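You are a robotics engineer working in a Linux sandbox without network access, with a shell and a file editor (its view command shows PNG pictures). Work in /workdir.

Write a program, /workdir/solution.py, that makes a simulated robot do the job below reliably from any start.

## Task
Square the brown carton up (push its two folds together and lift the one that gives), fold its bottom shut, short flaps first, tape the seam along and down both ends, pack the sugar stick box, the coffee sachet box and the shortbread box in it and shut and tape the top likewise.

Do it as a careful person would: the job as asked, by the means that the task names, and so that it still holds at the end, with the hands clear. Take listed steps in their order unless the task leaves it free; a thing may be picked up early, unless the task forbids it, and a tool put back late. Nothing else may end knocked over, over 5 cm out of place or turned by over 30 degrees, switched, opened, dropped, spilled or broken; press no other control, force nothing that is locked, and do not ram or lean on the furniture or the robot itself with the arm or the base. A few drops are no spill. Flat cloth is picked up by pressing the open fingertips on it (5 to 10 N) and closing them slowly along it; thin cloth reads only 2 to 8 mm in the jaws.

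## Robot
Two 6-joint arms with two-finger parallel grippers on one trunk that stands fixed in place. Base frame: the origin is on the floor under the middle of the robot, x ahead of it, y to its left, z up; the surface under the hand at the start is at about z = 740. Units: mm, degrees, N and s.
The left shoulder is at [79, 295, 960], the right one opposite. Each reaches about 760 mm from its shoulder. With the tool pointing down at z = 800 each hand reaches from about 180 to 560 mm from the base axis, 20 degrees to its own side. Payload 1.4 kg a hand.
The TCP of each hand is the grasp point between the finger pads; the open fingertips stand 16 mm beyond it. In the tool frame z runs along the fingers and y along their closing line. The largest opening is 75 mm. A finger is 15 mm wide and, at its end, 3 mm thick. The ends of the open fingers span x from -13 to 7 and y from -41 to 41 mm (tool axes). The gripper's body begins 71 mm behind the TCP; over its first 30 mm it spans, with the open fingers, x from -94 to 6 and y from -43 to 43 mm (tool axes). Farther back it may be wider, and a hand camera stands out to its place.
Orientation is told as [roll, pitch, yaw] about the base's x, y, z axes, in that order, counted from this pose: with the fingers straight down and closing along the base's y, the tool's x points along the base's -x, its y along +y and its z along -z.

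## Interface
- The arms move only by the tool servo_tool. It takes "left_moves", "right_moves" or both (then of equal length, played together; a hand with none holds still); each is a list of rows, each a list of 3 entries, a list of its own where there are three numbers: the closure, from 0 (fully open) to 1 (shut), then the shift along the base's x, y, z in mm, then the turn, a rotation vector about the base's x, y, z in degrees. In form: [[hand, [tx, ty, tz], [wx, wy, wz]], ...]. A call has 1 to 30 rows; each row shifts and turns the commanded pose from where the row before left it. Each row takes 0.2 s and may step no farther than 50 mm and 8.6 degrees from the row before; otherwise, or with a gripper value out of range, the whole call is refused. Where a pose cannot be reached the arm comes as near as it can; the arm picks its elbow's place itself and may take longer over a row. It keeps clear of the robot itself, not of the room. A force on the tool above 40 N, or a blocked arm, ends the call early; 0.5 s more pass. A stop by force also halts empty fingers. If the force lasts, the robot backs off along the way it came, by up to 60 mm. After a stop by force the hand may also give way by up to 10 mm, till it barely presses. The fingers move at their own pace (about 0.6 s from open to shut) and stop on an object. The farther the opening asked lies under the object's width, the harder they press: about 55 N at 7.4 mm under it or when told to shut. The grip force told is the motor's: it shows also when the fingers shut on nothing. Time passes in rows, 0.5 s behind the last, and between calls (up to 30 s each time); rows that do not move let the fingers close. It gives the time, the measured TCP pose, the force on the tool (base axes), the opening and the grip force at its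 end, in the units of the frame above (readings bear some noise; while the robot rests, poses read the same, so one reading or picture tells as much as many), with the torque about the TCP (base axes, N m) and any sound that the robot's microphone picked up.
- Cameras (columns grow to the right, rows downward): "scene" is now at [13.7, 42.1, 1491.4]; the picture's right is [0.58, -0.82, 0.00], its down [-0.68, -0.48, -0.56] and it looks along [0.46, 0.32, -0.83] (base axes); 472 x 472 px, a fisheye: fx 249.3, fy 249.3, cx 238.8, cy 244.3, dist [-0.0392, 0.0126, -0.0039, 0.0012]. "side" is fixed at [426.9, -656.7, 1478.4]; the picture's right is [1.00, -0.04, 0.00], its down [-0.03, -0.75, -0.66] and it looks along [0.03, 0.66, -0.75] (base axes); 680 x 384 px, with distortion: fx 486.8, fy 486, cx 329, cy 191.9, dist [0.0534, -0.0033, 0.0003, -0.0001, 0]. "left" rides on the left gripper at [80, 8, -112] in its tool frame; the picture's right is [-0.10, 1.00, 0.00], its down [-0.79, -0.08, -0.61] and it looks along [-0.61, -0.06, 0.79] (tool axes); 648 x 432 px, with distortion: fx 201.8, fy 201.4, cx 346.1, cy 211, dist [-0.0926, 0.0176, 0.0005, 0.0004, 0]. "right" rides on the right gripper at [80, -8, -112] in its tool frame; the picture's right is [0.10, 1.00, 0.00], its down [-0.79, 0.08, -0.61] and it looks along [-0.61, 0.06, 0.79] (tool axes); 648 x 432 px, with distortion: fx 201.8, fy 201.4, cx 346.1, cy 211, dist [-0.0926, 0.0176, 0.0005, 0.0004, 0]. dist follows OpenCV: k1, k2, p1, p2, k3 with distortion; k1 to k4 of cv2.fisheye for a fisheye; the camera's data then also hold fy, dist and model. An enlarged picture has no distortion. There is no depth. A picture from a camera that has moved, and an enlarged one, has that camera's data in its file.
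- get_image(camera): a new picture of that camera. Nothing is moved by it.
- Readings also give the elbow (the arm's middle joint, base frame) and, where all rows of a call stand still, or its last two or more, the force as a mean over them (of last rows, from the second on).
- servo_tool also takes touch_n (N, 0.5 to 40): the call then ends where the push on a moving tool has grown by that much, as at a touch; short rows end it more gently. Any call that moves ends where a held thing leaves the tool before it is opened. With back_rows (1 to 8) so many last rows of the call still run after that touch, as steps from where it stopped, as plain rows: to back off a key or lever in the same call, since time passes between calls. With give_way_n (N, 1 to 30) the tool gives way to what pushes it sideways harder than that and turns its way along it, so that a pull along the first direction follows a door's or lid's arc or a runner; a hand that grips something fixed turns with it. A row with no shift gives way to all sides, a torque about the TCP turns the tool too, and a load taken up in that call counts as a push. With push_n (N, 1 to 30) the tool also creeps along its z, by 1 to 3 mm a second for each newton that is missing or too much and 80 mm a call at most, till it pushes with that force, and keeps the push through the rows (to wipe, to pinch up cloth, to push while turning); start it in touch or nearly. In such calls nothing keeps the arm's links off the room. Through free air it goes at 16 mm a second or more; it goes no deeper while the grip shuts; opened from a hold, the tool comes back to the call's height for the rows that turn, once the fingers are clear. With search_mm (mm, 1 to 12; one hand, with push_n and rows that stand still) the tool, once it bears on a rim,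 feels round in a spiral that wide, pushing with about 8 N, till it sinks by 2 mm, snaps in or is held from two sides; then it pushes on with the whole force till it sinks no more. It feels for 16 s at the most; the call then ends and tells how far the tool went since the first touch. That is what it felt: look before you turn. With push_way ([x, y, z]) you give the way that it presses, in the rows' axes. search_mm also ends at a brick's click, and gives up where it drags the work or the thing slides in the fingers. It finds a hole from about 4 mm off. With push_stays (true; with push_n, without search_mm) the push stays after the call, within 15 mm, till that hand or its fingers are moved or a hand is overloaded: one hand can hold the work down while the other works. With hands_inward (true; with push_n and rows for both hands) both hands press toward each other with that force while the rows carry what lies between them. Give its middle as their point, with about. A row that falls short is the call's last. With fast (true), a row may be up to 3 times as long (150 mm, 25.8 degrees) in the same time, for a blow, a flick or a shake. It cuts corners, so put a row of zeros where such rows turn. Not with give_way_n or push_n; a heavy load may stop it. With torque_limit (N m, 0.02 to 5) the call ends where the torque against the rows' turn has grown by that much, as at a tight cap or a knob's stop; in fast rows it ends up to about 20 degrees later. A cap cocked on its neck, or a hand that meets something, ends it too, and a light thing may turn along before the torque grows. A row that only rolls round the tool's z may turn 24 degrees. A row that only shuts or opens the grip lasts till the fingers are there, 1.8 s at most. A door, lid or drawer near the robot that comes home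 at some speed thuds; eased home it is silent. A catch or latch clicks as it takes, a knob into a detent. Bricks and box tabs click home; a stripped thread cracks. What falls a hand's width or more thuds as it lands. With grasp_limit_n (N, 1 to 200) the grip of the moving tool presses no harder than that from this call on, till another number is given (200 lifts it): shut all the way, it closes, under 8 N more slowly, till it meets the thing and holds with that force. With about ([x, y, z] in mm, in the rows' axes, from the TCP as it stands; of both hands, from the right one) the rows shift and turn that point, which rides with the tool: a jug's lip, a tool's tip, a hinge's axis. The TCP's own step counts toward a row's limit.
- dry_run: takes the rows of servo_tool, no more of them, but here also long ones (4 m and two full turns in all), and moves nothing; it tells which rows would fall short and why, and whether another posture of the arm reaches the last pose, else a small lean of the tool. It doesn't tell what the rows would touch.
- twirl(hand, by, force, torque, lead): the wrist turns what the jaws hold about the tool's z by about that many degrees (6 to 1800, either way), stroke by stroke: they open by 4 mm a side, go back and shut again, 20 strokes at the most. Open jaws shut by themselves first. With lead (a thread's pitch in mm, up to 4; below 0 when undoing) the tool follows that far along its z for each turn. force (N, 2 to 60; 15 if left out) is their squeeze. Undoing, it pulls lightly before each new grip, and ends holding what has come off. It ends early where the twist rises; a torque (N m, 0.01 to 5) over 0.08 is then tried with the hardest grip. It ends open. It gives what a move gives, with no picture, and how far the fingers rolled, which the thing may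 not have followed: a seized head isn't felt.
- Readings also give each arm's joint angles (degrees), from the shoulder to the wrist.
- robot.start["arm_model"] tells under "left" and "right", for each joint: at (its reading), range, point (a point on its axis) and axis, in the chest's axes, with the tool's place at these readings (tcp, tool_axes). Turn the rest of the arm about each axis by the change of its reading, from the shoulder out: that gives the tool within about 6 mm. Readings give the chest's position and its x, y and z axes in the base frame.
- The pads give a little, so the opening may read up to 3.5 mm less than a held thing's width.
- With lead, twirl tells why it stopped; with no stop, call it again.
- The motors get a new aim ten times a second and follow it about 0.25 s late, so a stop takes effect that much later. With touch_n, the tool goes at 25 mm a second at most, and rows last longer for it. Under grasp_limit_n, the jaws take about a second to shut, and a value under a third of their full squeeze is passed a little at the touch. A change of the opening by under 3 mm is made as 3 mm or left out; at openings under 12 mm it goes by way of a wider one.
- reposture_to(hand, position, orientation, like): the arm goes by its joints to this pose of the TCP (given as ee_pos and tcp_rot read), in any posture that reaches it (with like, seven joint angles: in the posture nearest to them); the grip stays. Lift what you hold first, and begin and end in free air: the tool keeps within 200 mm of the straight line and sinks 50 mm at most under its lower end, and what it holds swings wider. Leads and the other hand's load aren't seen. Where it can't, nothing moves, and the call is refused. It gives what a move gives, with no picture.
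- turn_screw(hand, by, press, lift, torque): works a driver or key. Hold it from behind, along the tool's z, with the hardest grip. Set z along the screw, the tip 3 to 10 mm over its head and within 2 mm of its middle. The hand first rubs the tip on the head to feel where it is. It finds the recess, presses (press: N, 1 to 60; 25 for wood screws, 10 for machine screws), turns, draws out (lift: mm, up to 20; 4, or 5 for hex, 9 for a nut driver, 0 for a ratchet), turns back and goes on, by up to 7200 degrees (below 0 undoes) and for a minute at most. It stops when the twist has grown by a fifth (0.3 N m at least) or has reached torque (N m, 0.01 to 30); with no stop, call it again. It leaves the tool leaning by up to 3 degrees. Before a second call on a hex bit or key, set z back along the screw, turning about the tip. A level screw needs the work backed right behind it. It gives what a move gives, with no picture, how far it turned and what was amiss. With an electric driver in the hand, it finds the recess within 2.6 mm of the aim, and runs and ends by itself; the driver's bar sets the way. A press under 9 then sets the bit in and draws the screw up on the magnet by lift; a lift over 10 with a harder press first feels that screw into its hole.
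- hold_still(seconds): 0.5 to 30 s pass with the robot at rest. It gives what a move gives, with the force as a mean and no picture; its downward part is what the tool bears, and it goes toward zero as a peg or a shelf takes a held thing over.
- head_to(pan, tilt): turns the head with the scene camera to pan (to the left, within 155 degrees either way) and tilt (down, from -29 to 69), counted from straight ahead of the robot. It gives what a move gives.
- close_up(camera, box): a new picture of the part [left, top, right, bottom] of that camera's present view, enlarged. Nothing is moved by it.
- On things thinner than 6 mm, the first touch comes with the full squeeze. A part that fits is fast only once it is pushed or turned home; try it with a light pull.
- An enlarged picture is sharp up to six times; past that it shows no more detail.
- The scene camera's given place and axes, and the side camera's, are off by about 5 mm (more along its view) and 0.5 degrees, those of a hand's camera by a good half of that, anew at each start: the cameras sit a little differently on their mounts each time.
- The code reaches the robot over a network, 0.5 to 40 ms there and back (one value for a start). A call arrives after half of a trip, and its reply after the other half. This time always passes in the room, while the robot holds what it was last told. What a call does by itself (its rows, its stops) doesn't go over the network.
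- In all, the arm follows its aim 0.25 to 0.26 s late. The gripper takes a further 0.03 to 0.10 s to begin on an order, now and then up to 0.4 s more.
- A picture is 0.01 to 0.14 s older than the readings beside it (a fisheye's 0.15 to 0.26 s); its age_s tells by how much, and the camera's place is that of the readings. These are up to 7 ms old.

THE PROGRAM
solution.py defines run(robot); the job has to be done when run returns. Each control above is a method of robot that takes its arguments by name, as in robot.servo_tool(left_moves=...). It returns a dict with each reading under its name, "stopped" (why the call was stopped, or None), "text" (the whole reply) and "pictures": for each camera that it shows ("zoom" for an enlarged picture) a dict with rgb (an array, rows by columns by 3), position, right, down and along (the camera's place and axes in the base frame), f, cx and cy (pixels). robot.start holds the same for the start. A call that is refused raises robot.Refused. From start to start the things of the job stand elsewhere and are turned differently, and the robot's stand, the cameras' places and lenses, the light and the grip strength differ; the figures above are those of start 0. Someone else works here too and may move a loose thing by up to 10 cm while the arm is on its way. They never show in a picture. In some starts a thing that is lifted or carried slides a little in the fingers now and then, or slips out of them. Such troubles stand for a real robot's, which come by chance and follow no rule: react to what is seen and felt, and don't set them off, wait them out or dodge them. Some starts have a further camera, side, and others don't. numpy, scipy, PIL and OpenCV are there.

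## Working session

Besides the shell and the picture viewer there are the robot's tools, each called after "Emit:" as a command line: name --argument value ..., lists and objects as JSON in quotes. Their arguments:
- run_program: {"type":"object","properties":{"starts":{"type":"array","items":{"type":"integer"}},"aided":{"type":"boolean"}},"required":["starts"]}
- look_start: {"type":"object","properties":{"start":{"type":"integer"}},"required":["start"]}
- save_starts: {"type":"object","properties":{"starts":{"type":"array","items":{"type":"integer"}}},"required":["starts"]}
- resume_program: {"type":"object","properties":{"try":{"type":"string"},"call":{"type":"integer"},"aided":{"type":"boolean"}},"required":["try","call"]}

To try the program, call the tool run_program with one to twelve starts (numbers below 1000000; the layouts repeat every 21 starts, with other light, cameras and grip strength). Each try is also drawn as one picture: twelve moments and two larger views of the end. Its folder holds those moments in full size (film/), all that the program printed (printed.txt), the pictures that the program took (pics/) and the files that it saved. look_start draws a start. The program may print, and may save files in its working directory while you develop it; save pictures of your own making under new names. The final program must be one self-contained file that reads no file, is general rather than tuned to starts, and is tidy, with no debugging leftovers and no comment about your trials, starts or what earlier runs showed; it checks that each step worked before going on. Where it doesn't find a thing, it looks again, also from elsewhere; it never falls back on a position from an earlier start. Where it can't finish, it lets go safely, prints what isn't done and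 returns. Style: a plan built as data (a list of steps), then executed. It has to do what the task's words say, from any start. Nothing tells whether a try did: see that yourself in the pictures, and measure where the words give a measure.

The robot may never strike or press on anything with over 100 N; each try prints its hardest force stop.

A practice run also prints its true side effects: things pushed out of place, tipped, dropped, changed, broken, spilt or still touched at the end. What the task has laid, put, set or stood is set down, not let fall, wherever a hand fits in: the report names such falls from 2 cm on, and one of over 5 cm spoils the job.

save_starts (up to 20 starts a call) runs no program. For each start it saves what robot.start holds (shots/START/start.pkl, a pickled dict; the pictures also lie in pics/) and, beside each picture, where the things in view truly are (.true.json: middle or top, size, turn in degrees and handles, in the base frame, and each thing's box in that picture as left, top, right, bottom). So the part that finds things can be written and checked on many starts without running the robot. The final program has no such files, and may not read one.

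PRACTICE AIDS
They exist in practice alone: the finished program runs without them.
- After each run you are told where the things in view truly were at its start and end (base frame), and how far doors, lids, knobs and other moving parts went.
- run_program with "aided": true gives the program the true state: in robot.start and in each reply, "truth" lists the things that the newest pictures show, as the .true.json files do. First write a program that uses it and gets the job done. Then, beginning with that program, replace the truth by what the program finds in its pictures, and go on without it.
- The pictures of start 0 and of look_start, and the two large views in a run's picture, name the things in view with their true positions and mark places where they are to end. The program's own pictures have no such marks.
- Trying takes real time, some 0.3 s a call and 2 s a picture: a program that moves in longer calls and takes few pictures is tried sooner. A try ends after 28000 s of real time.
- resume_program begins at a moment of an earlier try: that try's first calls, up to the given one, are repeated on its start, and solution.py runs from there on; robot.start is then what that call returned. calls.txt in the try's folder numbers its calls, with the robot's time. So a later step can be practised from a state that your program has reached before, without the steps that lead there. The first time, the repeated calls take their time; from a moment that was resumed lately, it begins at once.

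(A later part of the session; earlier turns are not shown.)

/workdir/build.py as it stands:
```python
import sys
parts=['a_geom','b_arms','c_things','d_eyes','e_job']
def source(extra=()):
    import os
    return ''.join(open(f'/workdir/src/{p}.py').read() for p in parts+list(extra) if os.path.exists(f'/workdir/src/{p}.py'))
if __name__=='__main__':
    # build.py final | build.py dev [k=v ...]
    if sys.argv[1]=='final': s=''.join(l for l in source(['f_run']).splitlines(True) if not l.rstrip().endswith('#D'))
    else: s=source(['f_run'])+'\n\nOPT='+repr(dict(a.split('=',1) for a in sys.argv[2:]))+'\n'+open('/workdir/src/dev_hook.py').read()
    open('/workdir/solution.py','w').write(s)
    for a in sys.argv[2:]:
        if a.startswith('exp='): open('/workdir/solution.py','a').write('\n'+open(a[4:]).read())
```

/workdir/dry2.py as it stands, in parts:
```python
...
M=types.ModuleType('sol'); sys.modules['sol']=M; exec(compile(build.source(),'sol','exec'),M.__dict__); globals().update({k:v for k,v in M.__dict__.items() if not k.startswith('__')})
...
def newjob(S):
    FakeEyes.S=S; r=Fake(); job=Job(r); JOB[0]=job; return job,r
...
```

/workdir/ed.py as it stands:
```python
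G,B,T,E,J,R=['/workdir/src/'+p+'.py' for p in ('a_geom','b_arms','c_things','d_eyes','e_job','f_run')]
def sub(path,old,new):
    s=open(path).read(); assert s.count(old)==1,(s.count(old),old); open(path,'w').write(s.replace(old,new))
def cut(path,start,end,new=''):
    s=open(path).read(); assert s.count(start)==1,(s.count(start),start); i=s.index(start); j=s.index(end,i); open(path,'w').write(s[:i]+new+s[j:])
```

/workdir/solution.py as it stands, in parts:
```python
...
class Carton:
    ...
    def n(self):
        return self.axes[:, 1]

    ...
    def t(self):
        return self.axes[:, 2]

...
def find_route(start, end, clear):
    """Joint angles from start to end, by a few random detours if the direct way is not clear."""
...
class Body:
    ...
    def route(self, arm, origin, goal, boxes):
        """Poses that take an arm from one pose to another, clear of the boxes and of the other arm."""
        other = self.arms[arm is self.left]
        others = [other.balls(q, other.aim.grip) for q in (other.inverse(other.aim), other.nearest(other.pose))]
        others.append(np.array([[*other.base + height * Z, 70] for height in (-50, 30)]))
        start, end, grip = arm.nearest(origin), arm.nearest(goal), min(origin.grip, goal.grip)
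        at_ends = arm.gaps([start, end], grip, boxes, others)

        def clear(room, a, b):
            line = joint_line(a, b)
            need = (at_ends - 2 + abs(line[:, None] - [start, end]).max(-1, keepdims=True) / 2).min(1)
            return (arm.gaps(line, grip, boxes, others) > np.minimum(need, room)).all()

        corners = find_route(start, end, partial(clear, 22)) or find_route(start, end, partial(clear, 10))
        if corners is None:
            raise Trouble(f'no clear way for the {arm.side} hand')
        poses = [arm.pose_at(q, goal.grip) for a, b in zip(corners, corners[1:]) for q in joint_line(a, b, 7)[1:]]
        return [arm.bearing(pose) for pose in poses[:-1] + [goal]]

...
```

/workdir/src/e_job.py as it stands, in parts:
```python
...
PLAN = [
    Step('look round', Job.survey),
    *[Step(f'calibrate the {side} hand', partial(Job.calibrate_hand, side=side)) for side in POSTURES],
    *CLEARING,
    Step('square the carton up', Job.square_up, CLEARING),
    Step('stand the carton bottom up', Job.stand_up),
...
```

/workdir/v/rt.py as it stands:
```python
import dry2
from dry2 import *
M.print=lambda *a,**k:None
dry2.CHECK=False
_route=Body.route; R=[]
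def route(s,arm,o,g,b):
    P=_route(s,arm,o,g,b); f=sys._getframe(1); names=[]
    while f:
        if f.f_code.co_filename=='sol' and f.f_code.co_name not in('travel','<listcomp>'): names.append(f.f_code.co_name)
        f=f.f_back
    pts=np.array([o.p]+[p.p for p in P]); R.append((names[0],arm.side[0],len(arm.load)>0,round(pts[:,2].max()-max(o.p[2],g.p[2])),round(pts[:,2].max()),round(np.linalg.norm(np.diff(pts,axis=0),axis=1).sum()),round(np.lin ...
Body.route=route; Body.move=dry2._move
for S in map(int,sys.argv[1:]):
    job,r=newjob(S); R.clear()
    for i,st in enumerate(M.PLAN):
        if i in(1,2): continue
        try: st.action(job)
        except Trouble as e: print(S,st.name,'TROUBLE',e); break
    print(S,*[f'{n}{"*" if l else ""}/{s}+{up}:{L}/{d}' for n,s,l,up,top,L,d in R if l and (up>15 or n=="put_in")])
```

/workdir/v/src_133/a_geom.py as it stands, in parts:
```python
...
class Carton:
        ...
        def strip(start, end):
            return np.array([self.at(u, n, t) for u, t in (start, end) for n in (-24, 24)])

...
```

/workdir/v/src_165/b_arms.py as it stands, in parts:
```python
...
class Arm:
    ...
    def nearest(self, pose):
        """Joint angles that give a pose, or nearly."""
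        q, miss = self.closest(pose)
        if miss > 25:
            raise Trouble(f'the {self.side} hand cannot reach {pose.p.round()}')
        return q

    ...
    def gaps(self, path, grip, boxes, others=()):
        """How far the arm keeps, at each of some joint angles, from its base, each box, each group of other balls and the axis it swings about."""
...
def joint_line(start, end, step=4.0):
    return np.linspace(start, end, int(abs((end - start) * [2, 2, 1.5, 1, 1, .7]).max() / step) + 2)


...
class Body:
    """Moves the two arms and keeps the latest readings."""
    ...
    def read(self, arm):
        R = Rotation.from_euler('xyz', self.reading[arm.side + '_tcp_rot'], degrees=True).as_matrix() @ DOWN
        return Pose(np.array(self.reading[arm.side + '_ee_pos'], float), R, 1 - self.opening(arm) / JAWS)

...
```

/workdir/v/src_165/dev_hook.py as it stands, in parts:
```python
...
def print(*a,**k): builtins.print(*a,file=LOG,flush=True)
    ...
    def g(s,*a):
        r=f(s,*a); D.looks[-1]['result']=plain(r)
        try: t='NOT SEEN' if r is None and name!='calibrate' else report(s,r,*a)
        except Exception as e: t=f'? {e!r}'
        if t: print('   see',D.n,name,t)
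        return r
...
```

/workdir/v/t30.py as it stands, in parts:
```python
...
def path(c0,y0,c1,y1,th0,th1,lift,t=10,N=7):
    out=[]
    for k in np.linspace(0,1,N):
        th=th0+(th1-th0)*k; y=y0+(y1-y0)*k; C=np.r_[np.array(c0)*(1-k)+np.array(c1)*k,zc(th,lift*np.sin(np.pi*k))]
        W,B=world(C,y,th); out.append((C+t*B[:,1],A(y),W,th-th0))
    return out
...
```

```bash
cd /workdir; cat src/a_geom.py
```

```text
"""Square a flat carton up, tape its bottom, pack three boxes in it and tape its top."""
import re
from collections import Counter
from collections.abc import Callable
from contextlib import suppress
from dataclasses import dataclass, field, replace
from functools import cache, cached_property, partial
from itertools import product

import cv2
import numpy as np
from scipy.linalg import block_diag
from scipy.optimize import least_squares, minimize
from scipy.spatial.transform import Rotation

X, Y, Z = np.eye(3)
TABLE = 740.0


class Trouble(Exception):
    """A step did not go as planned."""


class Slipped(Trouble):
    """A held thing left the fingers."""


# ---------------------------------------------------------------- geometry

def cos_sin(degrees):
    return np.cos(np.radians(degrees)), np.sin(np.radians(degrees))


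def unit(v):
    return np.asarray(v, float) / np.linalg.norm(v)


def rot(axis, degrees):
    return cv2.Rodrigues(unit(axis) * np.radians(degrees))[0]


def turn_between(start, end):
    """Rotation vector in degrees that takes one orientation to another."""
    return Rotation.from_matrix(end @ start.T).as_rotvec(degrees=True)


def turned(vector):
    return cv2.Rodrigues(np.radians(np.asarray(vector, float)))[0]


def heading(v):
    return np.degrees(np.arctan2(v[1], v[0]))


def toward(degrees):
    return np.array([*cos_sin(degrees), 0.0])


def wrapped(degrees, period=360):
    return (degrees + period / 2) % period - period / 2


def lookup(x, table):
    """Interpolate the further columns of a table at x in its first column."""
    table = np.array(table, float)
    return [np.interp(x, table[:, 0], column) for column in table.T[1:]]


@cache
def lattice(count):
    return np.stack(np.meshgrid(*[np.linspace(-.5, .5, count)] * 3), -1).reshape(-1, 3)


@dataclass
class Box:
    centre: np.ndarray
    axes: np.ndarray
    size: np.ndarray

    def distance(self, points):
        d = abs((points - self.centre) @ self.axes) - np.asarray(self.size) / 2
        return np.linalg.norm(np.maximum(d, 0), axis=-1) + np.minimum(d.max(-1), 0)

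    def points(self, count=2):
        return self.centre + (lattice(count) * self.size) @ self.axes.T


# ---------------------------------------------------------------- the carton

LENGTH, WIDTH, BOARD, FLAP = 240.0, 170.0, 3.5, 86.0
LONG_HINGE, SHORT_HINGE = 51.0, 47.0
SIDES = ('left', 'right', 'front', 'back')


@dataclass
class Flap:
    hinge: np.ndarray
    up: np.ndarray
    inward: np.ndarray

    def along(self, angle):
        c, s = cos_sin(angle)
        return self.up * c + self.inward * s

    def outward(self, angle):
        c, s = cos_sin(angle)
        return self.up * s - self.inward * c


@dataclass
class Carton:
    """The carton as the robot faces it: a runs to the right, n from front to back, t to the end worked on."""
    x: float
    y: float
    yaw: float
    tip: float = 0.0
    corner: float = 90.0
    floored: bool = False
    flaps: dict = field(default_factory=lambda: dict.fromkeys(SIDES, 0.0))
    taped: bool = False

    @property
    def a(self):
        return toward(self.yaw)

    @cached_property
    def axes(self):
        return rot(self.a, self.tip) @ rot(Z, self.yaw)

    @property
    def n(self):
        return self.axes[:, 1]

    @property
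    def t(self):
        return self.axes[:, 2]

    @property
    def foot(self):
        """How far the carton reaches from its middle toward its other end."""
        return LONG_HINGE + (BOARD / 2 if self.floored else FLAP)

    @cached_property
    def centre(self):
        c, s = cos_sin(self.tip)
        half = WIDTH / 2 * cos_sin(self.corner)[1] + BOARD
        return np.array([self.x, self.y, TABLE + self.foot * abs(c) + half * abs(s)])

    def standing_at(self, point):
        return replace(self, x=point[0], y=point[1])

    def between(self, other, share):
        """This carton, some share of the way to the place of another."""
        return replace(self, **{key: getattr(self, key) * (1 - share) + getattr(other, key) * share for key in ('x', 'y', 'yaw', 'tip')})

    def near(self, other, distance, angle):
        return np.hypot(self.x - other.x, self.y - other.y) < distance and abs(self.yaw - other.yaw) < angle

    def at(self, u=0.0, n=0.0, t=0.0):
        return self.centre + self.axes @ [u, n, t]

    def on_top(self, u=0.0, n=0.0, above=0.0):
        return self.at(u, n, LONG_HINGE + BOARD / 2 + above)

    def tumbled(self):
        """The other ways in which the carton may have come to rest."""
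        if self.taped and not self.floored:
            return [Carton(self.x, self.y, self.yaw, 90, floored=True)]
        if self.corner < 30 or any(self.flaps.values()):
            return []
        bottom_up = Carton(self.x, self.y, self.yaw, flaps=dict.fromkeys(SIDES, 90.0), taped=True)
        return [replace(self, tip=90 - self.tip)] + [bottom_up] * (self.floored and self.tip == 90)

    def flap(self, side, end=1):
        a, n, t = self.axes.T
        c, s = cos_sin(self.corner)
        across, sign = a * c + n * s, 1 if side in ('right', 'back') else -1
        if side in ('left', 'right'):
            hinge, inward = sign * LENGTH / 2 * a + end * SHORT_HINGE * t, sign * (n * c - a * s)
        else:
            hinge, inward = sign * WIDTH / 2 * across + end * LONG_HINGE * t, -sign * n
        return Flap(self.centre + hinge - inward * BOARD / 2, end * t, inward)

    def panels(self):
        boxes = []
        for side in SIDES:
            span, half = (WIDTH, SHORT_HINGE) if side in ('left', 'right') else (LENGTH, LONG_HINGE)
            top = self.flap(side)
            hinge = np.cross(top.up, top.inward)
            parts = [(top, 0, -2 * half, span), (top, self.flaps[side], FLAP, span - 6),
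                     (self.flap(side, -1), 90 * self.floored, FLAP, span - 6)]
            for flap, angle, reach, breadth in parts:
                along, out = flap.along(angle), flap.outward(angle)
                boxes.append(Box(flap.hinge + along * reach / 2, np.array([hinge, along, out]).T,
                                 np.array([breadth, abs(reach), BOARD])))
        return boxes


# ---------------------------------------------------------------- the hands

DOWN = np.diag([-1.0, 1.0, -1.0])
TIP = np.array([0.0, 0.0, 16.0])
OPEN, PARTED, HALF, SHUT = 0.0, 0.33, 0.5, 1.0
JAWS = 75.0


@dataclass
class Pose:
    """Where a hand is to be, how far shut, and the force and torque it is to exert there."""
    p: np.ndarray
    R: np.ndarray
    grip: float = SHUT
    wrench: np.ndarray = field(default_factory=lambda: np.zeros(6))

    def shifted(self, by):
        return replace(self, p=self.p + by)

    def moved(self, twist):
        return replace(self, p=self.p + twist[:3], R=turned(twist[3:]) @ self.R)

    def backed(self, by):
        return self.shifted(-by * self.R[:, 2])

    def gripping(self, grip):
        return replace(self, grip=grip)

    def pushing(self, force, at=TIP):
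        return replace(self, wrench=self.wrench + np.r_[force, np.cross(self.R @ at / 1000, force)])

    def relaxed(self):
        return replace(self, wrench=np.zeros(6))


def pointing(z, x):
    z = unit(z)
    x = unit(x - z * (x @ z))
    return np.c_[x, np.cross(z, x), z]


def tilted(direction, tilt, roll=0.0):
    """Fingers tilted from straight down toward a heading, then rolled about themselves."""
    return rot(Z, direction) @ rot(Y, -tilt) @ DOWN @ rot(Z, roll)


def placed(point, R, spot=TIP, grip=SHUT):
    """The pose that has a spot of the hand at a point."""
    return Pose(point - R @ spot, R, grip)


def finger_outline(lengths):
    share = (16 - np.array(lengths, float)) / 81
    return np.array([[x, y, 16 - 81 * k] for k in share for x in (-8 - 86 * k, 7 - k) for y in (-3 - 6 * k, 3 + 6 * k)])


FINGERS = finger_outline(np.linspace(16, -40, 29))
FINGERTIP = finger_outline([16, 10])


def touching(point, direction, R):
    """Shut fingertips just touching a surface at a point, coming along a direction."""
    pose = placed(point, R, np.array([0, 0, 13.0]))
    return pose.shifted(-direction * ((pose.p + FINGERTIP @ R.T - point) @ direction).max())


def pinching(flap, angle, offset, slant, radius=62):
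    """Jaws astride a flap, offset along its hinge and slanted along it (a vector as long as the angle)."""
    c, s = cos_sin(np.linalg.norm(slant))
    along, way = flap.along(angle), unit(slant)
    return Pose(flap.hinge + radius * along + offset, pointing(way * s - along * c, -way * c - along * s))


def pressing(flap, angle, radius, offset, R, force=0.0, gap=0.0, grip=SHUT):
    """Fingers on the outside of a flap; the force is that which it would take near the flap's rim."""
    along, out = flap.along(angle), flap.outward(angle)
    pose = placed(flap.hinge + radius * along + offset, R, TIP, grip)
    outline = FINGERS + np.sign(FINGERS) * Y * JAWS * (1 - grip) / 2
    points = pose.p + outline @ R.T - flap.hinge
    heights = np.where(points @ along < FLAP, points @ out, np.inf)
    first = heights.argmin()
    return pose.shifted(out * (1 + gap - heights[first])).pushing(-out * force * 72 / (points[first] @ along), outline[first])
```

```bash
cd /workdir; cat > v/rt2.py <<'E'
import dry2
from dry2 import *
M.print=lambda *a,**k:None
dry2.CHECK=False
_route=Body.route
def route(s,arm,o,g,b):
    P=_route(s,arm,o,g,b)
    pts=np.array([o.p]+[p.p for p in P]); up=pts[:,2].max()-max(o.p[2],g.p[2])
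    if len(arm.load) and up>100:
        a,e=arm.nearest(o),arm.nearest(g); line=M.joint_line(a,e)
        G=arm.gaps(line,1,b); print(a.round(),e.round()); k=np.argsort(G.min(0))[:3]; print(k,len(b)); print(G[:,k].round().T)
    return P
Body.route=route; Body.move=dry2._move
for S in map(int,sys.argv[1:]):
    job,r=newjob(S)
    for i,st in enumerate(M.PLAN[:14]):
        if i in(1,2): continue
        st.action(job)
E
python3 -c "import sys; sys.path.insert(0,'/workdir'); exec(open('v/rt2.py').read())" 17
```

```text
[-47.  42.  87.  55.  81.  59.] [-40.  37.  85.  57.  90.  37.]
[15 12 13] 16
[[57. 38. 25. 21. 28.]
 [50. 33. 21. 21. 31.]
 [58. 40. 29. 26. 32.]]
```

```bash
cd /workdir; python3 - <<'E'
from ed import *
sub(B,"""        corners = find_route(start, end, partial(clear, 22)) or""","""        ample = min(22, 12 + abs(end - start).max() / 4)
        corners = find_route(start, end, partial(clear, ample)) or""")
E
time python3 -c "import sys; sys.path.insert(0,'/workdir'); exec(open('v/rt.py').read())" 17 14 5 0 3; python3 build.py final; python3 - <<'E'
import ast,re,collections
s=open('/workdir/solution.py').read(); t=ast.parse(s)
defs=[n.name for n in ast.walk(t) if isinstance(n,(ast.FunctionDef,ast.ClassDef))]+[x.id for n in t.body if isinstance(n,ast.Assign) for tg in n.targets for x in ast.walk(tg) if isinstance(x,ast.Name)]
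defs+=[a.asname or a.name for n in t.body if isinstance(n,(ast.Import,ast.ImportFrom)) for a in n.names]
print([d for d in defs if len(re.findall(r'\b'+d+r'\b',s))<2], len(s.splitlines()), max(map(len,s.splitlines())))
print([l.strip()[:80] for l in s.splitlines() if 'print(' in l or '#D' in l or 'open(' in l])
E
cp -r src v/src_167; cp solution.py v/final_167.py
```

```text
17 put_in*/l+0:168/165 put_in*/l+15:322/309 put_in*/l+0:163/161 put_in*/l+5:346/331 put_in*/l+0:168/167 put_in*/l+24:335/320
    carry coffee sachet box [550.  93.] -> [415. 225.] -90
    drag shortbread box [672. 132.] -> [559.1 228.2]
    drag sugar stick box [ 718. -134.] -> [625.1  43.7]
    carry sugar stick box [625.1  43.7] -> [565. 100.] -45
14 put_in*/l+0:165/165 put_in*/l+0:216/215 put_in*/l+0:163/161 put_in*/l+1:308/299 put_in*/l+0:168/167 put_in*/l+0:328/323
    carry sugar stick box [483. 202.] -> [480. 225.] 0
    drag shortbread box [615.  42.] -> [553.4 119.8]
    carry shortbread box [553.4 119.8] -> [555. 325.] 0
    drag coffee sachet box [754. 114.] -> [632.4 203.4]
    carry coffee sachet box [632.4 203.4] -> [580. 125.] 0
5 put_in*/l+0:167/165 put_in*/l+0:301/294 put_in*/l+0:161/161 put_in*/l+0:240/238 put_in*/l+0:169/167 put_in*/l+20:424/408
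    carry coffee sachet box [395. 153.] -> [475. 175.] -45
0 put_in*/l+0:168/165 put_in*/l+5:374/356 put_in*/l+0:163/161 put_in*/l+0:253/250 put_in*/l+0:169/167 put_in*/l+29:470/442
    carry sugar stick box [438. 166.] -> [445. 175.] 0
    carry shortbread box [648. 229.] -> [595. 225.] -45
3 put_in*/l+0:167/165 put_in*/l+1:246/241 put_in*/l+0:162/161 put_in*/l+45:423/379 put_in*/l+0:167/167 put_in*/l+18:346/337
['run'] 2198 154
["print(f'Could not {step.name}: {trouble}.')", "print('Not done:', ', '.join(step.name for step in dict.fromkeys(steps)) + '.')", "print('The carton is packed and taped.')"]
real	1m21.419s
user	1m21.445s
sys	0m0.160s
```

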